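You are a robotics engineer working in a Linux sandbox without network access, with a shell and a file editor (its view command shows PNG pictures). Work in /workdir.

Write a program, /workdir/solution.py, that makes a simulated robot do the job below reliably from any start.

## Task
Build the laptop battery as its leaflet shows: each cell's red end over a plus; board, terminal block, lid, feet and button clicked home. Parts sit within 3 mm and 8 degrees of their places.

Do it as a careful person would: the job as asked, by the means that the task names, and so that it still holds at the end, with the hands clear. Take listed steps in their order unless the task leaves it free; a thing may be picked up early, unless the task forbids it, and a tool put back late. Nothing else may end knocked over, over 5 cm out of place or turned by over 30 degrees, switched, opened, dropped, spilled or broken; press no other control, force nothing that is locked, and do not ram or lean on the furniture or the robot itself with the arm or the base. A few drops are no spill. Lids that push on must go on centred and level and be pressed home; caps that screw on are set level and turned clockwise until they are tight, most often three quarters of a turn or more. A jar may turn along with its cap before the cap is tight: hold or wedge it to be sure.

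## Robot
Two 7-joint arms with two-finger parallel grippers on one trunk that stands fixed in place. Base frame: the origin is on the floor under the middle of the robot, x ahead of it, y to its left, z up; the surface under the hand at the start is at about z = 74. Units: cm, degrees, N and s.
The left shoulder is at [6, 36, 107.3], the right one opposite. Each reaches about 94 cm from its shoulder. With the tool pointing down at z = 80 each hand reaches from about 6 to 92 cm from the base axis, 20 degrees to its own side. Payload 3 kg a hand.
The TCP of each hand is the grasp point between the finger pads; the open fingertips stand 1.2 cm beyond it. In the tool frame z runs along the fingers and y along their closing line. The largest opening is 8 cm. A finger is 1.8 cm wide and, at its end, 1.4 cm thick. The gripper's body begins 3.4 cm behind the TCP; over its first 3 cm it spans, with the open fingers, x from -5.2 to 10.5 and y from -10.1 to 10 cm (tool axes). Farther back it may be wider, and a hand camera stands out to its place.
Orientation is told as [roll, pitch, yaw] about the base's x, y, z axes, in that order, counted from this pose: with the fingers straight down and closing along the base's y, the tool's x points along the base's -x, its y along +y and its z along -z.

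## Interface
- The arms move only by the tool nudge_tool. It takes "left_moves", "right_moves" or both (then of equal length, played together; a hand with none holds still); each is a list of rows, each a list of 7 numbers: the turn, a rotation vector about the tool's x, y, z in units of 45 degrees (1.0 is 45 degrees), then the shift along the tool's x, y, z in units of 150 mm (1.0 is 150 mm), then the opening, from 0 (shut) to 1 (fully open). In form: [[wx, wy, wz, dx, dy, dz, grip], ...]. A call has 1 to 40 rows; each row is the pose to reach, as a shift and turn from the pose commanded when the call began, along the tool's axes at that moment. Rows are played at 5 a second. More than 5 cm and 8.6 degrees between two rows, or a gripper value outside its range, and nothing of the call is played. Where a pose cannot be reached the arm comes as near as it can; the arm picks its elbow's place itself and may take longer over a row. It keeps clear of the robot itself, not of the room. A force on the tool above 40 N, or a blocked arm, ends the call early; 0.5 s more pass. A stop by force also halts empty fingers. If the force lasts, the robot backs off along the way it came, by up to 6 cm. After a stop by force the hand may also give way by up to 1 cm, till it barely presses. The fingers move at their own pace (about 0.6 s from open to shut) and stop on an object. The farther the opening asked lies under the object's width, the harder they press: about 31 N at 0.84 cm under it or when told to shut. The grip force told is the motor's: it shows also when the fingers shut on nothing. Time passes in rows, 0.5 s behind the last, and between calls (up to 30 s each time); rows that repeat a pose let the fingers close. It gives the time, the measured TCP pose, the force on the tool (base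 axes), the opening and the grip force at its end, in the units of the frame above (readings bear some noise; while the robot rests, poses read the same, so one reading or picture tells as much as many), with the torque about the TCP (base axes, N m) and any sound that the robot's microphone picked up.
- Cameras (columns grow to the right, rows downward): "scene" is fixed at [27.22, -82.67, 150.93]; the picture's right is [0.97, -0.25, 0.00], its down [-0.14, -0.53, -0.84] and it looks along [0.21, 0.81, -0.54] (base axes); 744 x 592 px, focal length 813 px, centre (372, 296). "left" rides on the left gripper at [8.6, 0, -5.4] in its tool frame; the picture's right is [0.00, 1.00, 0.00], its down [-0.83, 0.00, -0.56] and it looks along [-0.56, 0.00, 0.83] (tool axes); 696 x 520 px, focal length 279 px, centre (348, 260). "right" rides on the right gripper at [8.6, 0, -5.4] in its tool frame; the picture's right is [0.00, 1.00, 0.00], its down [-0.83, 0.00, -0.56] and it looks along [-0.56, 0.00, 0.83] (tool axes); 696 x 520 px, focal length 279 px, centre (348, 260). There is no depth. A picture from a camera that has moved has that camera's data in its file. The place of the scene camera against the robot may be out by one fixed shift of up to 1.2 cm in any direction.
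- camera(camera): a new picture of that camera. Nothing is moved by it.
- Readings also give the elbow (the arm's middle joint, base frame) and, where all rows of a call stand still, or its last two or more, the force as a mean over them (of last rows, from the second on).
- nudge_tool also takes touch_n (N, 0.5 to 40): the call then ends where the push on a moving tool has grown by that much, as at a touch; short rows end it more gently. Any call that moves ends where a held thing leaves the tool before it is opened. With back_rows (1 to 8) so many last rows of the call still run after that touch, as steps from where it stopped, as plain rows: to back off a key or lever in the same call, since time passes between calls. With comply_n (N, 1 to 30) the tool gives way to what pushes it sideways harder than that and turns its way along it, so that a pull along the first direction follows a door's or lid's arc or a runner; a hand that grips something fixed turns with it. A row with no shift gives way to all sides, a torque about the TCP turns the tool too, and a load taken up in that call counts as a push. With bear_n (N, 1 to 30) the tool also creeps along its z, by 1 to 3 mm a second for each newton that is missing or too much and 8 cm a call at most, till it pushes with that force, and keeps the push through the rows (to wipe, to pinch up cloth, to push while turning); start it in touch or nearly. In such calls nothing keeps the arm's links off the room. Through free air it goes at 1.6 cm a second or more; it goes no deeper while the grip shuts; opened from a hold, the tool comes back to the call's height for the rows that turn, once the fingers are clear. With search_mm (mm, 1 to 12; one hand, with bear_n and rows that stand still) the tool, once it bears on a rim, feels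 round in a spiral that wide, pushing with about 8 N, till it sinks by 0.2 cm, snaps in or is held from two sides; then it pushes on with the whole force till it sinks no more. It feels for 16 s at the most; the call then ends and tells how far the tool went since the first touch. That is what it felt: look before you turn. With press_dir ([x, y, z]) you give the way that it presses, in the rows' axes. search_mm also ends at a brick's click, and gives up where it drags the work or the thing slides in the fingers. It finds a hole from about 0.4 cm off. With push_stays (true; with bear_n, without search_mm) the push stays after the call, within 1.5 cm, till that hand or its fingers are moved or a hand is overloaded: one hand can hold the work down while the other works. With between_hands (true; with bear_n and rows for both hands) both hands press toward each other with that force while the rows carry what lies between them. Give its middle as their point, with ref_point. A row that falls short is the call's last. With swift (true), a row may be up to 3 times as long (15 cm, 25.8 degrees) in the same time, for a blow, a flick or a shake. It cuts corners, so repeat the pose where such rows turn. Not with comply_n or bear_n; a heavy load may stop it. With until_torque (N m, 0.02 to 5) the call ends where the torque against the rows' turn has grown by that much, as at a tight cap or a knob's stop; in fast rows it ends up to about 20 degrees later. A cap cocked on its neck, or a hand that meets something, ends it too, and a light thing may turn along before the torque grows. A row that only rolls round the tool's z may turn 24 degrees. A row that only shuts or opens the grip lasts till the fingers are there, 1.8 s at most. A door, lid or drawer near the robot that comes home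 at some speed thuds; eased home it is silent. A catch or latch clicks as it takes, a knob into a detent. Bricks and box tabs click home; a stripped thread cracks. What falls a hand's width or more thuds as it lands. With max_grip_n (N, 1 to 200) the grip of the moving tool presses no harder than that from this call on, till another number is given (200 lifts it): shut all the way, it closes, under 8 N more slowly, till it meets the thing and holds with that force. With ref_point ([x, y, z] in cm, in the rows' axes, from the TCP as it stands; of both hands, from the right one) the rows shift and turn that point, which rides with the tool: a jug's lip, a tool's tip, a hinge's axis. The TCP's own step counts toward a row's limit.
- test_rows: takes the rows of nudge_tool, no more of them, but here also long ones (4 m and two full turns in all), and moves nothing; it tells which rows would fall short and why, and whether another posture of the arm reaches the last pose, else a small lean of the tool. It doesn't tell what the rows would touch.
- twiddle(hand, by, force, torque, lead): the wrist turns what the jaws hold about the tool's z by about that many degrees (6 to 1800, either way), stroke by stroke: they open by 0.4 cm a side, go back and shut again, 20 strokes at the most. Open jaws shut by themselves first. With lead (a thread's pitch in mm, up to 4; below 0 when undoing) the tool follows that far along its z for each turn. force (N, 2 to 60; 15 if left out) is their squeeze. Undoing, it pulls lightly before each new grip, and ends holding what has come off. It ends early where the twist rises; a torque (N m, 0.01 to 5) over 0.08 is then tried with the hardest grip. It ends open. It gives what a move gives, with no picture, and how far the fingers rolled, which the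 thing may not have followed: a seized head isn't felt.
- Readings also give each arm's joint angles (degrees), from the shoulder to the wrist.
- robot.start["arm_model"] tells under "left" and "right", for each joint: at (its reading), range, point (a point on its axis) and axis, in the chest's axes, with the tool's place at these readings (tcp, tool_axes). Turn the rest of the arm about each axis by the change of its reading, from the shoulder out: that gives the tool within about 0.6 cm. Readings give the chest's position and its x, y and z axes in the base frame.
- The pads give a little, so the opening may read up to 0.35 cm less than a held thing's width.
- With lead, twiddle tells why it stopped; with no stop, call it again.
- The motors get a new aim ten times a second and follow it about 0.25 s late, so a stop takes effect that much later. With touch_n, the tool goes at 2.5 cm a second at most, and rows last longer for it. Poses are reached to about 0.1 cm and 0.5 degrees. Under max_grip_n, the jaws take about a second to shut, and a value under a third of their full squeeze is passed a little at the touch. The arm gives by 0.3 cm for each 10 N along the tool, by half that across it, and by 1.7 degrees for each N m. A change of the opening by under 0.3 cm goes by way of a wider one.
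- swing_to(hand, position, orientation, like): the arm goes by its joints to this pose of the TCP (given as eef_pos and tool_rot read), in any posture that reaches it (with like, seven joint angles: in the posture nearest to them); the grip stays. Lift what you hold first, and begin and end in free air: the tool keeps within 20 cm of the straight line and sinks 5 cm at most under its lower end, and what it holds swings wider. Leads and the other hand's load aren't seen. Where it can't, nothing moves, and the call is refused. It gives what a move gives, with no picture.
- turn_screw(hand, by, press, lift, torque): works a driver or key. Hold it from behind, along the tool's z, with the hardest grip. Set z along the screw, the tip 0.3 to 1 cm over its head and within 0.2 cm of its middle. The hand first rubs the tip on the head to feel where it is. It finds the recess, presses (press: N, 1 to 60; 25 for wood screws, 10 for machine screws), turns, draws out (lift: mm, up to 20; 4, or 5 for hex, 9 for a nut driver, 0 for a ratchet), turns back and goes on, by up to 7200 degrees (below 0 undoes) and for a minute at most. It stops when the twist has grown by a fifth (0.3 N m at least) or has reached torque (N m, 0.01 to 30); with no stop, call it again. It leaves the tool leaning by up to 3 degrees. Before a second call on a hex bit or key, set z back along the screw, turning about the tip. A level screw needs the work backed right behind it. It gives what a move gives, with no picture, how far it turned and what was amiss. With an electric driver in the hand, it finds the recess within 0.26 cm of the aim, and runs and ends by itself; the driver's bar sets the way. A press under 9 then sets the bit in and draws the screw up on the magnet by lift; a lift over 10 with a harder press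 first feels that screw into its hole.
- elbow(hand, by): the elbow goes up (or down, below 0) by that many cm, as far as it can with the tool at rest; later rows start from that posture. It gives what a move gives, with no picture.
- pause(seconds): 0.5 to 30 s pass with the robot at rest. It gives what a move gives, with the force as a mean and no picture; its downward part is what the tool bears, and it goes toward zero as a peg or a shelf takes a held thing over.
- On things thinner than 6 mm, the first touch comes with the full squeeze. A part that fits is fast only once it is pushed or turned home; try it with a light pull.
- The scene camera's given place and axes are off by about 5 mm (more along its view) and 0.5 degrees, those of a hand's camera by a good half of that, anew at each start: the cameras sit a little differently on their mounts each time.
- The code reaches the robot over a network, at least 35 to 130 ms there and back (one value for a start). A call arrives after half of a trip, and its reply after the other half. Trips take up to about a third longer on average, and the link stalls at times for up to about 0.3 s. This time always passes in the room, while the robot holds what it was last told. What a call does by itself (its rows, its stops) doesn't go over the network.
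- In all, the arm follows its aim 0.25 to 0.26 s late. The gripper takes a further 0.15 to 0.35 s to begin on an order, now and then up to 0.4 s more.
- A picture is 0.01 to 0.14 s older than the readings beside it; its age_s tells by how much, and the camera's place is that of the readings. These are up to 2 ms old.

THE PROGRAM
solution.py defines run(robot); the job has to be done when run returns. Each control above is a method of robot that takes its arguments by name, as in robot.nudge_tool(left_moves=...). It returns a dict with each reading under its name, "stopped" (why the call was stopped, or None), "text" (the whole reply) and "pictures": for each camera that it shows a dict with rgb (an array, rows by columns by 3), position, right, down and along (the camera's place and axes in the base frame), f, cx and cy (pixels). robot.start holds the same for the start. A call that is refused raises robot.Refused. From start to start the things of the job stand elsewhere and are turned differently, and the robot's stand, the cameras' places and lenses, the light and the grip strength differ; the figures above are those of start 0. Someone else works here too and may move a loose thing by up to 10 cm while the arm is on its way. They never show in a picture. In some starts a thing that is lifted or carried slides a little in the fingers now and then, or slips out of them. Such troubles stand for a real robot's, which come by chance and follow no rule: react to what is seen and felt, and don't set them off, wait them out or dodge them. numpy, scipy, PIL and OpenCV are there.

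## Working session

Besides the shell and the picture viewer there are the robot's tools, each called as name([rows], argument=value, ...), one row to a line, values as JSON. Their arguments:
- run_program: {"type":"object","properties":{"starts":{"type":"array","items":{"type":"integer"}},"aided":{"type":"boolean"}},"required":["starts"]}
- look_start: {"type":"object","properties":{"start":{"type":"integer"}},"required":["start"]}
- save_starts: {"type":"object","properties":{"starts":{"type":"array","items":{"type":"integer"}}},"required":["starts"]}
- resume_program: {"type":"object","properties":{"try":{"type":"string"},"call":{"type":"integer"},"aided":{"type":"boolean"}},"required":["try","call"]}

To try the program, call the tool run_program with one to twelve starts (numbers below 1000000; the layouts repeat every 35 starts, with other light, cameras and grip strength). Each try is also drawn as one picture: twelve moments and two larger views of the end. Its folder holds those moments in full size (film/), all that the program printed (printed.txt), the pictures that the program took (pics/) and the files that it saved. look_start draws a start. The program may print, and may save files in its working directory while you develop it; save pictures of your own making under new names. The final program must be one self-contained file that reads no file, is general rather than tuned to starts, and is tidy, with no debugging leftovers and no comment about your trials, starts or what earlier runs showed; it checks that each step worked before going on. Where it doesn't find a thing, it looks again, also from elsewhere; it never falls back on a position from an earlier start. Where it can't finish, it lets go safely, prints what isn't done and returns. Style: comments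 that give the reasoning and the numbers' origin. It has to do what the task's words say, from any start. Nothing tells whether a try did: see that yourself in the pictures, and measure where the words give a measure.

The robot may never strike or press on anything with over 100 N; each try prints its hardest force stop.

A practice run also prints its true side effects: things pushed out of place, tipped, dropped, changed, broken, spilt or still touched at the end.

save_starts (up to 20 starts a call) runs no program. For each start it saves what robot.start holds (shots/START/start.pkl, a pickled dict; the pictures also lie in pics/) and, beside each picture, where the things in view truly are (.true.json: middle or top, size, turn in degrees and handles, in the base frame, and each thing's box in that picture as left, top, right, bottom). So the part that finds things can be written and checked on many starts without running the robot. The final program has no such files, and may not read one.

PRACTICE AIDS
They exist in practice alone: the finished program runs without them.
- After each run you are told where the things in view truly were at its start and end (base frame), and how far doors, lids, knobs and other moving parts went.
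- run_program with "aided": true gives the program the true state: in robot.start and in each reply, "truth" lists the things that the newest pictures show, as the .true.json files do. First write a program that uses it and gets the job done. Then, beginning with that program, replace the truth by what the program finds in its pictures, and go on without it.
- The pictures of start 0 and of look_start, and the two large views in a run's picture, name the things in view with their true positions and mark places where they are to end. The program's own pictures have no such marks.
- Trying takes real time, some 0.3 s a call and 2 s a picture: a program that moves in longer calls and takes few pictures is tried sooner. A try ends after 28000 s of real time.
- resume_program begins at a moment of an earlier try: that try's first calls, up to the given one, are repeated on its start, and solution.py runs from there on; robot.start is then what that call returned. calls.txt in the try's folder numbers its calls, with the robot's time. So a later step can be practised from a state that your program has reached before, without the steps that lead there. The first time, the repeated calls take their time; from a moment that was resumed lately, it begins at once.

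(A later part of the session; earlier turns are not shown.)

```bash
cd /workdir && cat dev/src/10_geometry.py dev/src/20_kinds.py dev/src/30_arm.py
```

```text
"""Build the laptop battery in its leaflet's order: plates, cells, board, block, lid, feet, button.

The left hand does the whole job, guided by its own camera.

1. It finds the tray by its six red pluses, calibrates the camera on them and feels the tray's height.
2. It maps the table, the wall and the leaflet, and finds each part by fitting its edges to several views.
3. For each seat it plans a grip that has room at both ends of the move. A part that lies badly is first
   stood up, set down elsewhere or drawn out.
4. Each part is looked at before it is gripped, in the fingers and in its seat. Then the fingertips feel
   its height, and a part with a catch has to be heard to click.
5. After any setback the hand puts down what it holds, looks for what is missing and plans anew.

Lengths are in cm, angles in degrees and forces in N. The tray's frame lies on the table under the middle
pair of pluses, with x towards the terminal end (the robot's right) and y away from the robot.
"""

import itertools
from dataclasses import dataclass, replace
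from functools import cache, cached_property

import cv2
import numpy as np
from numpy.linalg import inv, norm
from scipy.optimize import least_squares
from scipy.spatial.transform import Rotation


class Setback(Exception):
    """A step did not work; the caller looks again and tries anew."""


# ---------------------------------------------------------------------------
# Geometry. Poses are 4 x 4 matrices.
# ---------------------------------------------------------------------------

UP = np.array([0.0, 0.0, 1.0])


def shift(x=0.0, y=0.0, z=0.0):
    pose = np.eye(4)
    pose[:3, 3] = x, y, z
    return pose


def turn(x=0.0, y=0.0, z=0.0):
    """The pose that turns by this rotation vector."""
    pose = np.eye(4)
    pose[:3, :3] = cv2.Rodrigues(np.radians([x, y, z]))[0]
    return pose


def nudged(pose, change):
    """The pose shifted by change[:3] and turned by change[3:], in its own axes."""
    return pose @ shift(*change[:3]) @ turn(*change[3:])


def difference(pose, other):
    """The change for which nudged(pose, change) gives other."""
    step = inv(pose) @ other
    return np.r_[step[:3, 3], Rotation.from_matrix(step[:3, :3]).as_rotvec(degrees=True)]


def place_of(pose):
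    return pose[:3, 3]


def yaw_of(pose):
    return np.degrees(np.arctan2(pose[1, 0], pose[0, 0]))


def carry(pose, points):
    """Points given in the pose's frame, told in the outer frame."""
    return np.asarray(points, float) @ pose[:3, :3].T + pose[:3, 3]


def unit(vectors):
    return vectors / np.maximum(norm(vectors, axis=-1, keepdims=True), 1e-9)


def angle_between(a, b):
    return np.degrees(np.arctan2(norm(np.cross(a, b)), np.dot(a, b)))


def swing(a, b):
    """The shortest rotation vector that takes direction a to direction b."""
    return unit(np.cross(a, b)) * angle_between(a, b)


QUARTER_TURNS = (turn(), turn(x=90), turn(x=-90), turn(y=90), turn(y=-90), turn(y=180))


def face_up(pose):
    """Which of the quarter turns brings the frame's z nearest to upright."""
    return int(np.argmax([(pose @ quarter)[2, 2] for quarter in QUARTER_TURNS]))


def levelled(pose):
    """The nearest pose that has an axis exactly upright."""
    place, top = place_of(pose), (pose @ QUARTER_TURNS[face_up(pose)])[:3, 2]
    return shift(*place) @ turn(*swing(top, UP)) @ shift(*-place) @ pose


def wrap(degrees):
    return (degrees + 180.0) % 360.0 - 180.0


def box(pose, x, y, z):
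    """The box with these (low, high) spans in the pose's frame, as (middle pose, half sizes)."""
    spans = np.array([x, y, z], float)
    return pose @ shift(*spans.mean(1)), abs(spans[:, 1] - spans[:, 0]) / 2


def corners(solid):
    middle, half = solid
    return carry(middle, np.array(list(itertools.product((-1, 1), repeat=3))) * half)


def gaps(these, those):
    """Gap between each of these boxes and each of those (below 0: overlap), by separating axes."""
    a, half_a = (np.array(column) for column in zip(*these))
    b, half_b = (np.array(column) for column in zip(*those))
    relative = inv(a)[:, None] @ b[None]
    axes_b = relative[..., :3, :3].swapaxes(-1, -2)
    axes_a = np.broadcast_to(np.eye(3), axes_b.shape)
    mixed = np.cross(axes_a[..., :, None, :], axes_b[..., None, :, :]).reshape(len(a), len(b), 9, 3)
    axes = unit(np.concatenate([axes_a, axes_b, mixed + 1e-7], axis=2))
    apart = abs(axes @ relative[..., :3, 3:])
    reach_a = abs(axes) @ half_a[:, None, :, None]
    reach_b = abs(axes @ relative[..., :3, :3]) @ half_b[None, :, :, None]
    return (apart - reach_a - reach_b).max(axis=(2, 3))


# ---------------------------------------------------------------------------
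# What the things look like. Sizes and marks were measured in close pictures;
# each frame sits at the thing's middle, with z up as it is built in.
# ---------------------------------------------------------------------------

# Tints: log(red / green) and log(blue / green), counted from those of the table top.
GREEN, RED, ORANGE = (-0.62, -0.12), (0.95, 0.0), (0.55, -0.55)
BLUE, PALE_BLUE, GREY, WHITE = (-0.3, 0.4), (-0.18, 0.25), (-0.07, 0.13), (-0.04, 0.06)

UPRIGHT = np.eye(4)
HALF_TURNS = (UPRIGHT, turn(z=180))
ALL_HALF_TURNS = HALF_TURNS + (turn(x=180), turn(y=180))
FLIPS = (UPRIGHT, turn(x=180))
TOPPLED = (turn(y=90), turn(y=-90))


def rectangle(x, y):
    return np.array([(x[0], y[0]), (x[1], y[0]), (x[1], y[1]), (x[0], y[1])], float)


def circle(radius):
    angles = np.linspace(0, 2 * np.pi, 32, endpoint=False)
    return radius * np.c_[np.cos(angles), np.sin(angles)]


def sides_of(outline, height):
    """Start, end and outward normal of each side of a counter-clockwise outline."""
    points = np.c_[outline, np.full(len(outline), height)]
    return [(a, b, unit(np.cross(b - a, UP))) for a, b in zip(points, np.roll(points, -1, 0))]


# An edge is (start, end, normal of one face, normal of the other, whether it shows as a line
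# also where it is not part of the silhouette).
def prism(outline, height):
    sides = sides_of(outline, -height / 2)
    edges = [(a, b, out, -UP, True) for a, b, out in sides]
    edges += [(a, b, out, UP, True) for a, b, out in sides_of(outline, height / 2)]
    return edges + [(a, a + height * UP, out, sides[i - 1][2], len(outline) == 4)
                    for i, (a, _, out) in enumerate(sides)]


def cuboid(x, y, z):
    return prism(rectangle((-x / 2, x / 2), (-y / 2, y / 2)), z)


def drawn(outline, height):
    """A mark on the upper face."""
    return [(a, b, UP, UP, True) for a, b, _ in sides_of(outline, height)]


def band(outline, height):
    """A line around the sides."""
    return [(a, b, out, out, True) for a, b, out in sides_of(outline, height)]


def turned(edges, *turns):
    return [(*carry(pose, edge[:4]), edge[4]) for pose in turns for edge in edges]


@dataclass(eq=False)
class Kind:
    """The shape and looks of one sort of thing, and how it may be gripped."""
    name: str
    size: tuple
    tints: tuple
    edges: list                   # where pictures show them, which rounded corners and blur shift a little
    postures: tuple = (UPRIGHT,)  # how it can rest, the usual way first
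    twins: tuple = HALF_TURNS     # turns after which it fits its place just as well
    axis: int = None              # the axis of a round thing
    pinch: tuple = (1,)           # along which of its axes the fingers have room at its place
    bite: float = 0.0             # how far below its top the fingertips can reach there
    marked_face: int = 0          # 1 or -1 where only a mark on its top or bottom tells the two apart
    mark: float = 0.0             # the roughness halfway between a plain face and that one
    tinted_at: tuple = (-0.6, -0.2, 0.2, 0.6)  # shares of its half sizes where its tints are looked for

    @cached_property
    def half(self):
        return np.array(self.size) / 2

    @cached_property
    def dots(self):
        """Points along the edges: place, direction, the two faces' normals, whether always shown."""
        spacing = 0.14 + max(self.size) / 120
        dots = []
        for a, b, one, other, line in self.edges:
            count = max(1, round(norm(b - a) / spacing))
            dots += [(a + (b - a) * (i + 0.5) / count, unit(b - a), (one, other), line)
                     for i in range(count)]
        return [np.array(column) for column in zip(*dots)]

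    @cached_property
    def core(self):
        """Points well inside it, which any view sees in its tints."""
        return np.array(list(itertools.product(self.tinted_at, repeat=3))) * self.half

    def likeness(self, tones):
        """1 for its own tints, falling to 0; strong tints vary more with the light."""
        return np.max([np.exp(-0.5 * ((tones[..., 1:] - tint) ** 2).sum(-1)
                              / (0.05 + 0.3 * norm(tint)) ** 2) for tint in self.tints], axis=0)

    def extent(self, pose, direction=UP):
        """How far it reaches from its middle along this direction."""
        share = abs(direction @ pose[:3, :3]) * self.half
        if self.axis is None:
            return share.sum()
        return share[self.axis] + norm(np.delete(share, self.axis))


# The outline of the metal strip on both faces of a plate.
NICKEL = [(0.5, -2.2), (0.5, -1.2), (0.26, -1.2), (0.26, 1.2), (0.5, 1.2), (0.5, 2.2)]
NICKEL = np.r_[NICKEL, np.negative(NICKEL)]
LID_TOP = 0.63         # above the lid's middle
LABEL = rectangle((-3.22, 6.02), (-2.12, 2.12))
TRAY_RIM = 1.93        # above the table, like all heights in the tray's frame
RIB_TOP = 1.79         # of the rib between the two rows of cells
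CHIPS = [rectangle((-0.68, 0.17), (y - 0.5, y + 0.5)) for y in (-1.0, 1.0)]
GOLD_FINGERS = [rectangle((0.4, 0.88), (y - 0.11, y + 0.11)) for y in np.linspace(-1.8, 1.8, 10)]
BOARD_PRINT = turned([edge for mark in CHIPS + GOLD_FINGERS for edge in drawn(mark, 0.08)],
                     *(twin @ turn(y=90) for twin in HALF_TURNS))
# Spans and top of the tray's floor, ribs, two sockets and walls, and of the jig's corners.
TRAY_BUILD = [((-13.6, 13.6), (-2.9, 2.9), 1.1), ((-13.6, 9.0), (-0.72, 0.72), RIB_TOP),
              ((10.0, 10.7), (-2.5, 2.5), 1.7), ((11.66, 13.2), (-2.03, 2.03), 1.7),
              *(((-13.6, 13.6), (2.66 * side, 2.9 * side), TRAY_RIM) for side in (-1, 1)),
              *(((13.3 * end, 14.4 * end), (-3.6, 3.6), TRAY_RIM) for end in (-1, 1)),
              *(((11.6 * end, 14.4 * end), (2.9 * side, 3.6 * side), 1.8)
                for end in (-1, 1) for side in (-1, 1))]
# The middles of the pluses on the tray's floor, and the outline of one.
PLUSES = np.array([(x, y, 1.12) for x in (-7.2, 0.0, 7.2) for y in (-1.7, 1.7)])
PLUS = np.concatenate([carry(turn(z=yaw), [(0.6, -0.17, 0), (0.6, 0.17, 0), (0.17, 0.17, 0)])
                       for yaw in (0, 90, 180, 270)])

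PLATE = Kind("contact plate", (0.48, 5.2, 1.86), (WHITE,),
             cuboid(0.49, 5.17, 1.81) + turned(drawn(NICKEL, 0.24), *TOPPLED),
             (UPRIGHT, turn(y=90)), ALL_HALF_TURNS, pinch=(0, 1), bite=0.85)
CELL = Kind("cell", (6.5, 1.8, 1.8), (GREEN, RED),
            turned(prism(circle(0.905), 6.44) + band(circle(0.905), 2.17), turn(y=90)),
            twins=(UPRIGHT,), axis=0, bite=1.72)
BOARD = Kind("board", (0.2, 4.4, 1.8), (GREEN,), cuboid(0.16, 4.38, 1.76) + BOARD_PRINT,
             (UPRIGHT, turn(y=90)), bite=0.75, tinted_at=(-0.8, 0.0, 0.8))
BLOCK = Kind("terminal block", (1.0, 3.6, 2.35), (BLUE,), cuboid(1.0, 3.6, 2.23),
             (UPRIGHT, turn(y=90), turn(x=90)), bite=1.1, marked_face=1, mark=0.1)
LID = Kind("lid", (27.2, 5.8, 1.26), (GREY,),
           cuboid(27.16, 5.78, 1.22) + drawn(LABEL, LID_TOP)
           + drawn(rectangle((-7.51, -4.89), (-0.82, 0.82)), 0.91)   # the button's socket
           + drawn(rectangle((-7.24, -5.16), (-0.54, 0.54)), 0.89)
           + drawn(rectangle((11.84, 12.97), (-1.88, 1.88)), 0.6),   # the window
           twins=(UPRIGHT,), bite=1.0)
SOCKET_AT, SOCKET_LENGTH = (-6.2, 0.0, LID_TOP), 2.62
FOOT = Kind("foot", (1.6, 1.6, 0.95), (GREY,), prism(circle(0.79), 0.92),
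            (UPRIGHT, turn(y=90)), tuple(turn(z=yaw) for yaw in range(0, 360, 45)),
            axis=2, pinch=(0, 1), bite=0.65, marked_face=-1, mark=0.03)
BUTTON = Kind("button", (2.0, 1.0, 1.26), (ORANGE,), cuboid(2.0, 1.0, 1.18),
              (UPRIGHT, turn(x=90), turn(y=90)), pinch=(1, 0), bite=0.7, marked_face=1, mark=0.015)
TRAY = Kind("tray", (27.2, 5.8, 2 * TRAY_RIM), (GREY,),
            drawn(rectangle((-13.56, 13.64), (-2.9, 2.9)), TRAY_RIM - 0.03)
            + drawn(rectangle((-13.29, 13.37), (-2.66, 2.66)), TRAY_RIM)
            + drawn(rectangle((11.66, 13.2), (-2.03, 2.03)), 1.68)   # the block's socket
            + [edge for plus in PLUSES for edge in drawn((PLUS + plus)[:, :2], plus[2])])
STAND = Kind("board stand", (20.0, 7.0, 0.5), (PALE_BLUE,), cuboid(19.9, 6.9, 0.5))
REST = Kind("cell rest", (8.4, 24.0, 0.4), (WHITE,), cuboid(8.4, 24.0, 0.4))
LEAFLET = Kind("leaflet", (42.0, 29.7, 0.3), (WHITE,), cuboid(42.0, 29.7, 0.3), (turn(x=60),))


@dataclass(eq=False)
class Seat:
    """Where a part belongs, in the frame of what it is built into."""
    kind: Kind
    host: Kind
    place: tuple
    entry: float           # how high above its place it first meets its neighbours
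    fall: float = 0.03     # from how high above it the part finds the rest of the way alone
    click: bool = False


LID_SEAT = Seat(LID, TRAY, (0.04, 0, 2.63), 1.5, click=True)
# The leaflet's steps. A cell's frame has x towards its red end, and so towards its plus.
SEATS = [*(Seat(PLATE, TRAY, (x, 0, 2.03), 0.85) for x in (-12.97, -5.78, 1.4, 8.58)),
         *(Seat(CELL, TRAY, (x, y, 2.0), 1.9, 0.95) for x in (-9.4, -2.2, 5.0) for y in (1.67, -1.67)),
         Seat(BOARD, TRAY, (10.36, 0, 2.0), 0.75, 0.45, click=True),
         Seat(BLOCK, TRAY, (12.44, 0, 2.28), 0.75, click=True),
         LID_SEAT,
         *(Seat(FOOT, LID, (x, 0, LID_TOP + 0.48), 0.6, click=True) for x in (-10.8, 8.4)),
         Seat(BUTTON, LID, (-6.2, 0, LID_TOP + 0.63), 0.35, click=True)]


# ---------------------------------------------------------------------------
# The arm. The kit lies before the left shoulder, so the left hand does the
# whole job and only one camera has to be calibrated.
# ---------------------------------------------------------------------------

FINGERS_DOWN = np.diag([-1.0, 1.0, -1.0, 1.0])  # the tool's axes at roll = pitch = yaw = 0
FULL_OPENING = 8.0     # given with the task, like the fingers' sizes
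TIP = 1.24             # the fingertips touch the table with the TCP this high above it
FINGER_HALF = 0.9      # half a finger's width
# Points all over a finger pad, in the tool's frame.
PAD = np.array(list(itertools.product(np.linspace(-0.9, 0.9, 13), [0], np.linspace(-1, TIP, 15))))
CAMERA_AT = np.array([8.6, 0.0, -5.4])  # in the tool's frame, as the task gives it
WRIST_BACK = 20.7      # the wrist centre lies this far behind the TCP (from arm_model) ...
WRIST_ASIDE = 8.8      # ... and this far from the tool's axis
UPPER_ARM, FOREARM = 32.7, 39.3         # from arm_model as well
MIDDLE_TWIST = -45     # the last joint runs from -209 to 119 degrees
TOUCH = 4.0            # N; well above the force reading's noise of about 0.5 N
ROW_TURN = 7.5         # a row may turn by 8.6 degrees
ROWS_PER_CALL = 22     # keeps a call's whole turn under 180 degrees


def tool_pose(position, yaw=0.0, pitch=0.0):
    """Fingers down, turned by yaw, then tipped about the closing line (above 0: camera up)."""
    return shift(*position) @ turn(z=yaw) @ turn(y=pitch) @ FINGERS_DOWN


def tool_at(coordinates):
    """The pose that has this place, lean and yaw (see Arm.coordinates)."""
    return shift(*coordinates[:3]) @ turn(z=coordinates[6]) @ turn(*coordinates[3:6]) @ FINGERS_DOWN


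def finger_boxes(tool, opening):
    """Both fingertips, then the wider finger roots."""
    half = opening / 2
    tips = [box(tool, (-FINGER_HALF, FINGER_HALF), (s * half, s * (half + 1.45)), (-1.3, TIP))
            for s in (-1, 1)]
    roots = [box(tool, (-1.05, 1.05), (s * (half + 0.6), s * (half + 2.7)), (-3.4, -1.1))
             for s in (-1, 1)]
    return tips + roots


def body_boxes(tool):
    """Gripper body, its side box, the camera and the last link, as the other hand saw them."""
    return [box(tool, (-2.3, 2.3), (-10.4, 10.4), (-13.0, -3.4)),
            box(tool, (-5.3, 0.0), (-1.8, 1.8), (-8.6, -4.6)),
            box(tool, (0.0, 11.2), (-1.5, 1.5), (-10.0, -5.1)),
            box(tool, (-4.6, 4.6), (-4.6, 4.6), (-30.0, -11.0))]


class Arm:
    """One arm, moved to poses given in the base frame."""

    def __init__(self, robot, side):
        self.robot, self.side = robot, side
        self.reply = robot.start
        self.aim = self.pose
        self.opening = min(self.width, FULL_OPENING)
        self.catches = 0           # how many were heard to snap in, less those that popped out again
        model = robot.start["arm_model"][side]
        self.hinges = np.add(robot.start["chest position"], model["point"])
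        self.axes, self.ranges = unit(np.array(model["axis"], float)), np.array(model["range"])
        self.first_joints, self.first_pose = self.joints, self.pose
        self.shoulder = self.hinges[0]

    def reading(self, name):
        return np.array(self.reply[f"{self.side}_{name}"], float)

    @property
    def pose(self):
        roll, pitch, yaw = self.reading("tool_rot")
        return (shift(*self.reading("eef_pos")) @ turn(z=yaw) @ turn(y=pitch) @ turn(x=roll)
                @ FINGERS_DOWN)

    @property
    def joints(self):
        return self.reading("joint angles")

    @property
    def width(self):
        return float(self.reading("width"))

    @property
    def downward(self):
        """Straight down, in the axes that rows are given in."""
        return (-self.aim[2, :3]).tolist()

    def bearing(self, position):
        """The direction of this place from the shoulder."""
        x, y = (position - self.shoulder)[:2]
        return np.degrees(np.arctan2(y, x))

    def coordinates(self, tool):
        """Place, lean and yaw. The lean turns along with the yaw, so that a load stays level,
        and the yaw is counted so that no turn crosses the last joint's stop."""
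        lean = swing(-UP, tool[:3, 2])
        yaw = yaw_of(turn(*-lean) @ tool @ FINGERS_DOWN)
        middle = self.bearing(place_of(tool)) + MIDDLE_TWIST
        return np.r_[place_of(tool), carry(turn(z=-yaw), lean), middle + wrap(yaw - middle)]

    def untwisted(self, place, lean, yaw):
        """The pose with these coordinates, as far as that keeps the last joint well off its stops."""
        middle = self.bearing(place) + MIDDLE_TWIST
        return tool_at(np.r_[place, lean, np.clip(yaw, middle - 138, middle + 138)])

    def wrist(self, tool):
        """Frame at the wrist centre: z along the tool, x towards the shoulder."""
        along = tool[:3, 2]
        behind = place_of(tool) - WRIST_BACK * along
        level = unit((self.shoulder - behind) * [1, 1, 0])
        inward = unit(level - along * (level @ along))
        frame = shift(*(behind + WRIST_ASIDE * inward))
        frame[:3, :3] = np.c_[inward, np.cross(along, inward), along]
        return frame

    def bend(self, wrist):
        """The angle from the forearm to the tool, with the elbow up; below 0 if out of reach."""
        home = self.shoulder - place_of(wrist)
        span = norm(home)
        if not 24.0 < span < UPPER_ARM + FOREARM - 1.3:
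            return -1.0
        rise = np.arcsin(home[2] / span) + np.arccos(
            (span ** 2 + FOREARM ** 2 - UPPER_ARM ** 2) / (2 * span * FOREARM))
        to_elbow = unit(home * [1, 1, 0]) * np.cos(rise) + UP * np.sin(rise)
        return np.degrees(np.arctan2(to_elbow @ wrist[:3, 0], -to_elbow @ wrist[:3, 2]))

    def twist(self, tool):
        """How far the last joint is from the middle of its range."""
        return self.coordinates(tool)[6] - self.bearing(place_of(tool)) - MIDDLE_TWIST

    def reaches(self, tool):
        """A quick check that elbow, wrist and last joint stay some degrees inside their ranges."""
        return self.bend(self.wrist(tool)) > 0 and abs(self.twist(tool)) < 148

    def strained(self, tool):
        return self.bend(self.wrist(tool)) < 30 or abs(self.twist(tool)) > 100

    def wrist_box(self, tool):
        """A nearly straight wrist may swing out to either side of the tool."""
        wrist = self.wrist(tool)
        half = 6 + WRIST_ASIDE * (1 - ramp(self.bend(wrist), 15, 40))
        return box(wrist, (-9, 6), (-half, half), (-9, 6))

    def chain(self, joints):
        """The tool's pose and each joint's place and axis, at these joint angles."""
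        pose, hinges, axes = np.eye(4), [], []
        for hinge, axis, change in zip(self.hinges, self.axes, joints - self.first_joints):
            hinges.append(carry(pose, hinge))
            axes.append(pose[:3, :3] @ axis)
            pose = pose @ shift(*hinge) @ turn(*axis * change) @ shift(*-hinge)
        return pose @ self.first_pose, np.array(hinges), np.array(axes)

    def towards(self, joints, tool, free=1.0):
        """The joints after a short move to this pose: the robot turns them as little as it can."""
        pose, hinges, axes = self.chain(joints)
        miss = difference(pose, tool).reshape(2, 3) @ pose[:3, :3].T
        slope = np.c_[np.radians(np.cross(axes, place_of(pose) - hinges)), axes].T * free
        return joints + slope.T @ np.linalg.solve(slope @ slope.T + 1e-4 * np.eye(6), miss.ravel())

    def posture(self, tool, swivel):
        """Joint angles for a pose with the fingers down; a swivel below 0 swings the elbow inward."""
        # From a rough elbow-up posture, the third joint is led to the swivel while the others find the pose.
        joints = np.array([-self.bearing(place_of(tool)), 20, 0, 130, 0, 30, self.twist(tool) + MIDDLE_TWIST])
        for share in np.clip(np.linspace(-0.5, 1.3, 19), 0, 1):
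            joints[2] = share * swivel
            joints = self.towards(joints, tool, free=np.arange(7) != 2)
        return joints

    def take_posture(self, joints):
        """Swing towards these joint angles, 1 cm higher. The robot takes the nearest of a few
        postures, and at another place it has other ones to choose from."""
        self.reply = self.robot.swing_to(hand=self.side, position=(self.reading("eef_pos") + UP).tolist(),
                                         orientation=self.reading("tool_rot").tolist(), like=joints.tolist())
        self.aim = self.pose

    def line(self, start, goal, step):
        """Evenly spaced poses from start (left out) to goal."""
        a, b = self.coordinates(start), self.coordinates(goal)
        count = int(max(norm(b[:3] - a[:3]) / step, norm(b[3:] - a[3:]) / ROW_TURN)) + 1
        return [tool_at(c) for c in np.linspace(a, b, count + 1)[1:]]

    def path(self, way):
        """Poses close enough together to check a way by."""
        return (tool for a, b in zip(way, way[1:]) for tool in self.line(a, b, 2.5))

    def rows(self, poses):
        """These poses as nudge_tool takes them: from the commanded pose, in units of 45 degrees and 15 cm."""
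        changes = [difference(self.aim, pose) for pose in poses]
        rows = [np.r_[c[3:] / 45, c[:3] / 15, self.opening / FULL_OPENING] for c in changes]
        return {f"{self.side}_moves": np.array(rows).tolist()}

    def play(self, poses, trust=0.4, **options):
        """Play one call and return why it stopped early, if it did.

        Rows count from the commanded pose, which is not reported. Our estimate of it is
        drawn towards each reading by `trust`, which also works off what friction leaves.
        """
        self.reply = self.robot.nudge_tool(**self.rows(poses), **options)
        heard = str(self.reply.get("heard"))
        self.catches += heard.count("snap") - heard.count("pop")
        miss = difference(poses[-1], self.pose)
        on_course = norm(miss[:3]) < 0.2 and norm(miss[3:]) < 0.8 and not self.reply["stopped"]
        self.aim = nudged(poses[-1], miss * (trust if on_course else 1.0))
        return self.reply["stopped"]

    def move(self, goal, step=4.0, rest=0, **options):
        """Go straight to goal and rest there for some rows; return why it stopped, if it did."""
        poses = self.line(self.aim, goal, step)
        while len(poses) > ROWS_PER_CALL:
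            stopped = self.play(poses[:ROWS_PER_CALL - 4], **options)
            if stopped or norm(difference(poses[ROWS_PER_CALL - 5], self.pose)[:3]) > 2.0:
                return stopped or "fell short"
            poses = self.line(self.aim, goal, step)
        return self.play(poses + [goal] * rest, **options)

    def settle(self, goal, within=0.04):
        """Repeat a pose until the reading agrees with it; one move leaves about 0.1 cm."""
        for _ in range(5):
            miss = difference(goal, self.pose)
            if norm(miss[:2]) < within and abs(miss[2]) < 2 * within and norm(miss[3:]) < 8 * within:
                return
            if self.move(goal, rest=1, trust=0.6):
                raise Setback("the hand met something")

    def set_opening(self, opening):
        """Three rows cover the 0.6 s that the fingers need; return why it stopped, if it did."""
        self.opening = float(np.clip(opening, 0.0, FULL_OPENING))
        return self.play([self.aim] * 3, trust=0.0)
```

```bash
cd /workdir && cat dev/src/80_planner.py
```

```text
# ---------------------------------------------------------------------------
# Planning grips, ways and viewpoints
# ---------------------------------------------------------------------------


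def both_ways(*amounts):
    """0, and each amount with either sign."""
    return (0, *(sign * amount for amount in amounts for sign in (1, -1)))


HEADROOM = 1.1         # things are carried low, so that one that slips out does not fall far
PITCHES = (*both_ways(7, 13, 19, 25), -31, 33, 42, 51)  # beyond these the hand meets the table
SHARES = both_ways(0.13, 0.25, 0.36, 0.45)  # of a thing's length, off its middle
GAPES = ((1.4, 0.0), (0.8, 0.4), (0.4, 1.5))  # opening beyond the thing's width, and its cost
BOARD_SLOPES = (76,)   # too thin to stand, the board is leant on the jig's edge
BOARD_FOOTING = 0.15   # ... with its middle this far from that edge, so that its chips just touch
ELBOW_ROOM = 13.8      # the elbow stands out 12.6 from its middle, whose place is foreseen within 0.7
WRIST_ROOM = 7.5       # the wrist stands out 6 from its middle
SWIVELS = (-20, -45, -65, -80, 0, 25)  # of the upper arm; first those that take the elbow off the wall
INLAND = 17.0          # this far from the table's near edge, the stand lies between a cell and the edge
# Whether to stay low, the room to keep, and the length of a row. At speed the arm cuts corners.
CARRYING = ((True, 1.8, 1.4), (True, 0.3, 1.4), (False, 0.3, 1.4))
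EMPTY_HANDED = ((False, 1.8, 4.0), (False, 0.3, 1.5))
# Stops of a detour: share of the way to the table's middle, share of the lean kept, and rise.
LOW_DETOURS = ((), [(0.3, 1, 0)], [(0.6, 1, 0)], [(1, 1, 0)], [(1, 0, 0)], [(0.3, 1, 0), (1, 0, 0)])
HIGH_DETOURS = ((), [(0.3, 1, 0)], [(0, 1, 6)], [(0.6, 0.5, 0)], [(1, 0, 0)],
                [(0.3, 1, 0), (1, 0, 0)], [(0, 1, 9), (1, 0, 0)])


@dataclass(eq=False)
class Grip:
    """One way to get hold of a part; the farther from a plain grip from above, the higher its cost."""
    tool: np.ndarray       # the tool's pose in the part's frame
    closing: tuple = None  # the part's direction that ends up along the closing line, if it is pinched
    middle: tuple = None   # a point of the part that ends up midway between the pads
    width: float = 0.0     # of the part between the pads
    opening: float = 0.0   # of the fingers on the way down
    spare: float = 0.0     # by how much it may be shallower
    cost: float = 0.0
    exact: bool = False    # whether it is good enough to build the part in

    def pinched(self, pose):
        """The part's pose in the tool's frame once the jaws have centred it and turned it into line."""
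        in_line = turn(*swing(pose[:3, :3] @ self.closing, (0, 1, 0))) @ pose
        return shift(y=-carry(in_line, self.middle)[1]) @ in_line

    @cached_property
    def holding(self):
        """The tool's pose in the part's frame after that."""
        return inv(self.pinched(inv(self.tool)))


@dataclass
class Plan:
    """One move of one part."""
    part: Part
    grip: Grip
    cost: float
    goal: np.ndarray       # the part's pose when it is let go
    seat: Seat = None      # without one, it is only set down to be gripped anew


@dataclass
class Route:
    joints: np.ndarray     # the posture to start in
    way: list              # the poses to pass
    step: float            # the length of a row


def lowest(solids):
    return min(middle[2, 3] - abs(middle[2, :3]) @ half for middle, half in solids)


def load_of(tool, held):
    return [(tool @ held.pose, held.kind.half)] if held else []


def underside(tool, load):
    return lowest([*finger_boxes(tool, FULL_OPENING), *body_boxes(tool), *load])


def uprightness(kind, pose):
    """1 if it stands as it is built in, 0 if it lies on a side, -1 if it is upside down."""
    return max((pose @ twin)[2, 2] for twin in kind.twins)


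@cache
def biting(pitch, depth):
    """The tool whose pads reach this deep below the origin, with the part below it centred there."""
    pads = carry(tool_pose((0, 0, 0), 0, pitch), PAD)
    rise = -pads[:, 2].min() - depth
    return tool_pose((-pads[pads[:, 2] + rise < 0, 0].mean(), 0, rise), 0, pitch)


def pinches(kind, posture):
    """Ways to pinch, from above, a thing of this kind that rests in this posture."""
    disc = kind.axis is not None and abs(posture[2, kind.axis]) > 0.5
    upright = uprightness(kind, posture) > 0.5
    for yaw in range(0, 360, 15 if disc else 90):
        frame = turn(z=yaw)
        length, width, height = (2 * kind.extent(posture, axis) for axis in frame[:3, :3].T)
        closing = np.argmax(abs(frame[:3, 1] @ posture[:3, :3]))
        if width > FULL_OPENING - 1:
            continue
        proper = closing in kind.pinch and upright
        # Pads that end above the middle of a round thing would squeeze it out.
        least = height / 2 + 0.15 if kind.axis not in (None, closing) and not disc else min(0.28, height / 2)
        shares, skews, rolls = SHARES, (0,), (0,)
        if disc:
            shares = both_ways(0.25)
        elif closing == kind.axis:
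            shares, skews = both_ways(0.18, 0.36), both_ways(5, 10, 15, 19)
        elif kind is CELL:  # it turns into line most easily, and the pads can meet it anywhere around
            skews, rolls = both_ways(12, 25, 32, 38, 44, 50), both_ways(8, 15, 20)
        elif length > 1.9 * width < 4:
            # Closing fingers turn a slim thing into line, so they need not start in line with it.
            skews = both_ways(12, 25, 38)
        for pitch, share, skew, roll in itertools.product(PITCHES, shares, skews, rolls):
            depth = max(kind.bite + 0.005 * abs(pitch) + (0 if proper else 0.2), least)
            depth = min(depth, height - max(0.04, 0.075 * height))  # the tips stay just off the table
            tool = (frame @ turn(x=roll) @ shift(share * length, 0, height / 2) @ turn(z=skew)
                    @ biting(pitch, round(depth, 2)))
            cost = (abs(pitch) / 12 + 6 * abs(share) + abs(skew) * (1 + abs(share)) / 6 + abs(roll) / 6
                    + (kind.pinch.index(closing) if proper and not disc else 0))
            exact = (proper and not skew and not roll and abs(pitch) <= 25
                     and abs(share) <= (0.25 if length > 4 else 0))
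            # A fallen board cannot be stood up on the table, so it goes straight to its slot.
            exact |= kind is BOARD and not upright and closing in kind.pinch
            angle = np.radians(abs(skew))
            opening = (width + 2 * FINGER_HALF * np.sin(angle)) / np.cos(angle)
            across = (inv(posture) @ frame @ turn(x=roll))[:3, 1]
            spare = max(depth - least, 0)
            yield Grip(inv(posture) @ tool, across, (0, 0, 0), width, opening, spare, cost, exact)


def socket_grips():
    """Near the leaflet the wide hand has no room across the lid, but it can hold the button's socket."""
    for yaw in (90, -90):
        tool = tool_pose(np.add(SOCKET_AT, (TIP - 0.05) * UP), yaw)  # the fingertips rest on the lid
        yield Grip(tool, tool[:3, 1], SOCKET_AT, SOCKET_LENGTH, SOCKET_LENGTH, 0.0, 5.0, True)


@cache
def grip_table(kind, face):
    grips = [*pinches(kind, inv(QUARTER_TURNS[face])), *(socket_grips() if kind is LID else ())]
    return sorted(grips, key=lambda grip: grip.cost)


@cache
def rightings(kind, face):
    """Grips that stand the thing more upright, with the postures in which it is let go and settles."""
    posture, found = inv(QUARTER_TURNS[face]), []
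    for grip, side in itertools.product(grip_table(kind, face), (-1, 1)):
        settled = levelled(posture @ turn(*grip.closing * side * 90))
        if uprightness(kind, settled) < uprightness(kind, posture) + 0.5:
            continue
        # Over the table the hand can barely tip by 90 degrees. The thing falls the rest of the way,
        # safely so from a quarter of the lean at which it would topple back.
        lack = np.degrees(np.arctan2(kind.extent(posture), kind.extent(settled))) / 4
        for angle in BOARD_SLOPES if kind is BOARD else (90, 90 - lack):
            held = posture @ turn(*grip.closing * side * angle)
            tool = shift(z=kind.extent(held)) @ held @ grip.holding
            if lowest(body_boxes(tool)) > 0.11 and lowest(finger_boxes(tool, grip.width)) > 0.03:
                found.append((grip, held, held if kind is BOARD else settled))
                break
    return found


def needs_righting(part):
    return uprightness(part.kind, levelled(part.pose)) < 0.5


class Planner:
    """Finds grips and ways that have room on the bench as it is known now. It moves nothing."""

    def __init__(self, arm, bench):
        self.arm, self.bench = arm, bench
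        self.shunned = []          # poses of the tool that have led to trouble
        # A place from where any turn of the hand is free: before the tray, at an easy reach.
        self.hub = carry(bench.frame, (0, -6, 17))
        outward = (self.hub - arm.shoulder) * [1, 1, 0]
        self.hub += unit(outward) * (np.clip(norm(outward), 46, 60) - norm(outward))

    def body(self, tool):
        return body_boxes(tool) + [self.arm.wrist_box(tool)]

    def clearance(self, tool, opening, load=()):
        """How far the hand and its load are from the wall and the leaflet."""
        return gaps([*self.body(tool), *finger_boxes(tool, opening), *load], self.bench.tall).min()

    def airy(self, tool, opening, load=(), margin=0.3):
        """Whether the pose is in reach and clear of them; the margin covers how well they are mapped."""
        return self.arm.reaches(tool) and self.clearance(tool, opening, load) > margin

    def body_fits(self, tool, opening, things):
        """Whether the hand's body has room here, at least 3 cm or 12 degrees from any shunned pose."""
        if any(norm(difference(tool, other) / (3, 3, 3, 12, 12, 12)) < 1 for other in self.shunned):
            return False
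        return self.airy(tool, opening) and gaps(self.body(tool), [self.bench.table, *things]).min() > 0.1

    def fingers_fit(self, tool, opening, things):
        """Whether the fingers have room here, also if they stand 0.15 cm farther out."""
        fingers = finger_boxes(tool, opening)
        return (lowest(fingers) > self.bench.frame[2, 3] - 0.03
                and gaps(fingers + finger_boxes(tool, opening + 0.3), things).min() > 0.02)

    def hover(self, tool, load=(), extra=0.0):
        """The pose right above this one from which the hand and its load can travel."""
        return shift(z=max(0.0, self.bench.top() + HEADROOM + extra - underside(tool, load))) @ tool

    def effort(self, start, goal):
        """A small cost for turning the wrist, and more near its stops, where the elbow swings out."""
        turning = self.arm.coordinates(start)[6] - self.arm.coordinates(goal)[6]
        return abs(turning) / 360 + ramp(abs(self.arm.twist(goal)), 115, 150)

    def with_room(self, part, grip, things):
        """The grip as deep and as wide open as there is room for, or None."""
        # A part that is propped up a little can also be gripped as if it lay level.
        level = levelled(part.pose)
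        for frame in (part.pose, level)[:1 + (3 < norm(difference(level, part.pose)[3:]) < 25)]:
            tool = frame @ grip.tool
            if not (self.body_fits(tool, grip.opening + 0.4, [part.solid, *things])
                    and self.airy(shift(z=4) @ tool, grip.opening)):
                continue
            lifts = np.linspace(0, grip.spare, 2 + int(grip.spare / 0.2))
            for lift, (extra, cost) in itertools.product(lifts, GAPES):
                lifted, opening = shift(z=lift) @ tool, min(grip.opening + extra, FULL_OPENING)
                if self.fingers_fit(lifted, opening, things + self.bench.tall):
                    return replace(grip, tool=inv(part.pose) @ lifted, opening=opening,
                                   cost=grip.cost + cost + 8 * lift)
        return None

    def drop_at(self, seat, tool):
        """How far above its seat the part stays when the fingers come down on the rim."""
        rim = {TRAY: TRAY_RIM, LID: LID_TOP}[seat.host] - (1.0 if seat.kind is LID else 0.0)
        tips = lowest(finger_boxes(tool, 2 * seat.kind.extent(self.bench.seat_pose(seat), tool[:3, 1])))
        return max(0.0, self.bench.hosts[seat.host][2, 3] + rim + 0.06 - tips)

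    def seat_fits(self, seat, tool, width, things):
        """Whether the hand, holding the part like this, gets it far enough into its seat."""
        drop = self.drop_at(seat, tool)
        tool = shift(z=drop) @ tool
        neighbours = [other.solid for other in self.bench.built.values() if other.kind is not LID]
        return (drop < seat.fall and self.body_fits(tool, width + 0.5, things)
                and gaps(finger_boxes(tool, width), [self.bench.table, *neighbours]).min() > -0.15)

    def to_seat(self, part, seat, things):
        """The best plan that takes the part straight to its seat, or None."""
        best = None
        goals = [self.bench.seat_pose(seat) @ twin for twin in part.kind.twins]
        for grip in grip_table(part.kind, face_up(part.pose)):
            if best and grip.cost >= best.cost:
                break
            from_above = [goal for goal in goals if grip.exact and (goal @ grip.tool)[2, 2] < -0.7]
            grip = from_above and self.with_room(part, grip, things)
            for goal in from_above if grip else ():
                start, tool = part.pose @ grip.tool, goal @ grip.tool
                cost = grip.cost + self.effort(self.arm.aim, start) + self.effort(start, tool)
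                if not (best and cost >= best.cost) and self.seat_fits(seat, tool, grip.width, things):
                    best = Plan(part, grip, cost, goal, seat)
        return best

    def free_spots(self, part, things):
        """Frames on the bare table, roomy and in easy reach; first the best, and those that turn it least."""
        bench = self.bench
        spans = (bench.left + 20, bench.right), (bench.near + 7, 20)  # where the hand is free to turn
        spots = plane_grid(bench.frame, *spans, 1.5).reshape(-1, 3)
        room = gaps([(shift(*spot + 0.3 * UP), np.zeros(3)) for spot in spots],
                    [bench.under_leaflet, *things]).min(1) - min(max(part.kind.half), 3.5)
        reach = norm((spots - self.arm.shoulder)[:, :2], axis=1)
        # Room counts up to the 4 cm that an open finger needs; the arm is freest 54 cm from its shoulder.
        worth = np.minimum(room, 4) - norm(spots - part.place, axis=1) / 30 - ramp(abs(reach - 54), 12, 26) * 4
        worth += np.minimum(bench.from_edge(spots), INLAND) / 4
        chosen = []
        for index in np.argsort(-worth):
            if room[index] > 0 and len(chosen) < 10 and all(norm(spots[index] - spot) > 4 for spot in chosen):
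                chosen.append(spots[index])
        yaw = yaw_of(part.pose @ QUARTER_TURNS[face_up(part.pose)])
        return [shift(*spot) @ turn(z=yaw + change)
                for spot in chosen for change in sorted(range(-150, 181, 30), key=abs)]

    def leaning_spots(self, board):
        """Frames along the jig's edges, each turned so that the board's top points towards the jig."""
        x, y, _ = self.bench.jig[1] + BOARD_FOOTING
        facing = turn(z=-yaw_of(inv(QUARTER_TURNS[face_up(board.pose)]) @ turn(y=-90)))
        edges = [turn(z=180) @ shift(-x), *(turn(z=90) @ shift(-y, along) for along in (-8, -4, 0, 4, 8))]
        return [self.bench.frame @ edge @ facing for edge in edges]

    def rest_fits(self, part, tool, width, things):
        """Whether the hand can let the part go here; if a fingertip touches first, the part falls a little."""
        return (gaps([part.solid], things).min() > (0 if part.kind is BOARD else 0.5)
                and self.body_fits(tool, width + 1, things)
                and self.fingers_fit(shift(z=0.3) @ tool, width + 0.4, things))

    def promising(self, part, seat, things):
        """Whether the job can go on once the part rests like this."""
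        if part.kind is not seat.kind:
            return True
        if needs_righting(part) and part.kind is not BOARD:
            ways = rightings(part.kind, face_up(part.pose))
            return any(self.with_room(part, grip, things) for grip, *_ in ways)
        return bool(self.to_seat(part, seat, things) or self.stood_up(part, seat, things))

    def to_table(self, part, seat, things, ways, spots):
        """The first plan that sets the part down, in one of these ways and spots, so that the job can go on."""
        kind, hopeless = part.kind, set()
        ways = ((self.with_room(part, grip, things), postures) for grip, *postures in ways)
        for grip, postures in itertools.islice((way for way in ways if way[0]), 30):
            options = [[spot @ shift(z=kind.extent(one)) @ one for one in postures] for spot in spots]
            options.sort(key=lambda option: self.arm.strained(option[0] @ grip.holding))
            for goal, settled in options:
                if (settled.tobytes() not in hopeless
                        and self.rest_fits(Part(kind, goal), goal @ grip.holding, grip.width, things)):
                    if self.promising(Part(kind, settled), seat, things):
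                        return Plan(part, grip, grip.cost, goal)
                    hopeless.add(settled.tobytes())
        return None

    def stood_up(self, part, seat, things):
        """A plan that sets a fallen part down more upright."""
        if not needs_righting(part):
            return None
        spots = self.leaning_spots(part) if part.kind is BOARD else self.free_spots(part, things)
        return self.to_table(part, seat, things, rightings(part.kind, face_up(part.pose)), spots)

    def set_aside(self, part, seat, things):
        """A plan that sets the part down as it lies, where it can be gripped better."""
        face = face_up(part.pose)
        posture = inv(QUARTER_TURNS[face])
        ways = [(grip, posture, posture) for grip in grip_table(part.kind, face)]
        return self.to_table(part, seat, things, ways, self.free_spots(part, things))

    def drawn_out(self, part, _seat, things):
        """A plan that draws the part over the table, under the shut fingertips, to where it can be gripped."""
        kind, face = part.kind, face_up(part.pose)
        if kind.axis is not None:
            return None  # a cell would roll away, and a rubber foot does not slide
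        top = shift(*part.place + kind.extent(levelled(part.pose)) * UP)
        tools = [top @ turn(z=yaw) @ biting(pitch, 0.01)
                 for pitch in (0, 25, -25, 42) for yaw in sorted(range(-180, 180, 30), key=abs)]
        for distance, yaw in itertools.product((6, 10, 3, 14, 1.5), range(0, 360, 15)):
            way = [shift(*carry(turn(z=yaw), (along, 0, 0))) for along in np.linspace(0, distance, 8)]
            moved = Part(kind, way[-1] @ part.pose)
            room = gaps([(step @ part.pose, kind.half) for step in way], things + self.bench.tall).min(1)
            if (room.min() < min(room[0], 0) - 0.15 or not self.bench.on_table(corners(moved.solid)).all()
                    or not any(self.with_room(moved, grip, things) for grip in grip_table(kind, face)[:200])):
                continue
            for tool in tools:
                if all(self.body_fits(step @ tool, 0, things)
                       and self.fingers_fit(shift(z=0.1) @ step @ tool, 0, things)
                       for step in (shift(z=4), *way)):
                    return Plan(part, Grip(inv(part.pose) @ tool), distance, moved.pose)
        return None

    def ways(self, start, goal, held):
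        """(poses to pass, step) for ways on which the hand and its load are free, the safest first.

        A part is carried slowly, and if it can be, low and far from the table's near edge:
        a cell that slips out can roll for 20 cm and more.
        """
        def detour(tool, low, share, lean, rise):
            c = self.arm.coordinates(tool)
            along, _, height = carry(inv(bench.frame), c[:3])
            middle = carry(bench.frame, (np.clip(along, -12, 12), -4, height)) if low else self.hub
            tool = self.arm.untwisted(c[:3] + share * (middle - c[:3]) + rise * UP, lean * c[3:6], c[6])
            return self.hover(tool, load_of(tool, held))

        def inland(tool):
            return bench.from_edge(place_of(tool)) > min(INLAND, *(
                bench.from_edge(place_of(end)) + norm(place_of(tool - end)) / 2 - 1 for end in ends))

        def passable(tool, margin):
            # The ends may be tight, so the margin grows with the distance from them.
            away = min(norm(difference(end, tool) * [1, 1, 1, 0.1, 0.1, 0.1]) for end in ends)
            load = load_of(tool, held)
            return away < 0.5 or (self.airy(tool, self.arm.opening, load, margin * min(away / 10, 1))
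                                  and underside(tool, load) > top + HEADROOM / 3)

        bench, top, ends = self.bench, self.bench.top(), (start, goal)
        for low, margin, step in CARRYING if held else EMPTY_HANDED:
            detours = LOW_DETOURS if low else HIGH_DETOURS
            for out, back in sorted(itertools.product(range(len(detours)), repeat=2), key=sum):
                way = [start, *(detour(start, low, *stop) for stop in detours[out]),
                       *(detour(goal, low, *stop) for stop in detours[back][::-1]), goal]
                if all((not low or inland(tool)) and passable(tool, margin) for tool in self.arm.path(way)):
                    yield way, step

    def wall_room(self, joints):
        """How much farther from the wall the elbow and the wrist are than they have to be."""
        _, hinges, _ = self.arm.chain(joints)
        elbow, wrist = carry(inv(self.bench.frame), hinges[3:5])[:, 0] - self.bench.left
        return min(elbow - ELBOW_ROOM, wrist - WRIST_ROOM)

    def followable(self, joints, way):
        """Whether the arm follows this way with its joints in range and its links off the wall."""
        def room(joints):
            low, high = self.arm.ranges.T
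            # The shoulder flips over past a swivel of 100 degrees, a wrist that is bent back past a roll of 80.
            unflipped = min(100 - abs(joints[2]), max(80 - abs(joints[4]), joints[5] + 4))
            angle = min(*(joints - low), *(high - joints), unflipped)
            return min(self.wall_room(joints), (angle - 4) / 20)

        least = min(room(joints) - 0.3, 0.0)
        for tool in self.arm.path(way):
            joints = self.arm.towards(joints, tool)
            if room(joints) < least:
                return False
        return True

    def route(self, start, postures, goal, landing, held):
        """A route, from one of these postures, to a goal from which the hand can go on to land."""
        for way, step in itertools.islice(self.ways(start, goal, held), 6):
            for joints in postures:
                if self.followable(joints, [*way, landing]):
                    return Route(joints, way[1:], step)
        return None

    def viewpoints(self, place, offset, yaws):
        """Free poses from which the camera sees this place, as nearly from this offset as can be."""
        inward = unit((self.hub - place - offset) * [1, 1, 0])
        for aside, yaw, pitch in itertools.product(range(0, 30, 3), yaws, (12, 0, 25)):
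            tool = tool_pose((0, 0, 0), yaw, pitch)
            tool = shift(*place + offset + aside * inward - carry(tool, CAMERA_AT)) @ tool
            ahead = carry(inv(tool), place) - CAMERA_AT
            # The camera is tipped towards the fingers, so it sees best on that side.
            in_view = -0.05 < -ahead[0] / ahead[2] < 1.0 and abs(ahead[1]) < 0.8 * ahead[2]
            if in_view and self.airy(tool, FULL_OPENING, margin=2.0):
                yield tool
```

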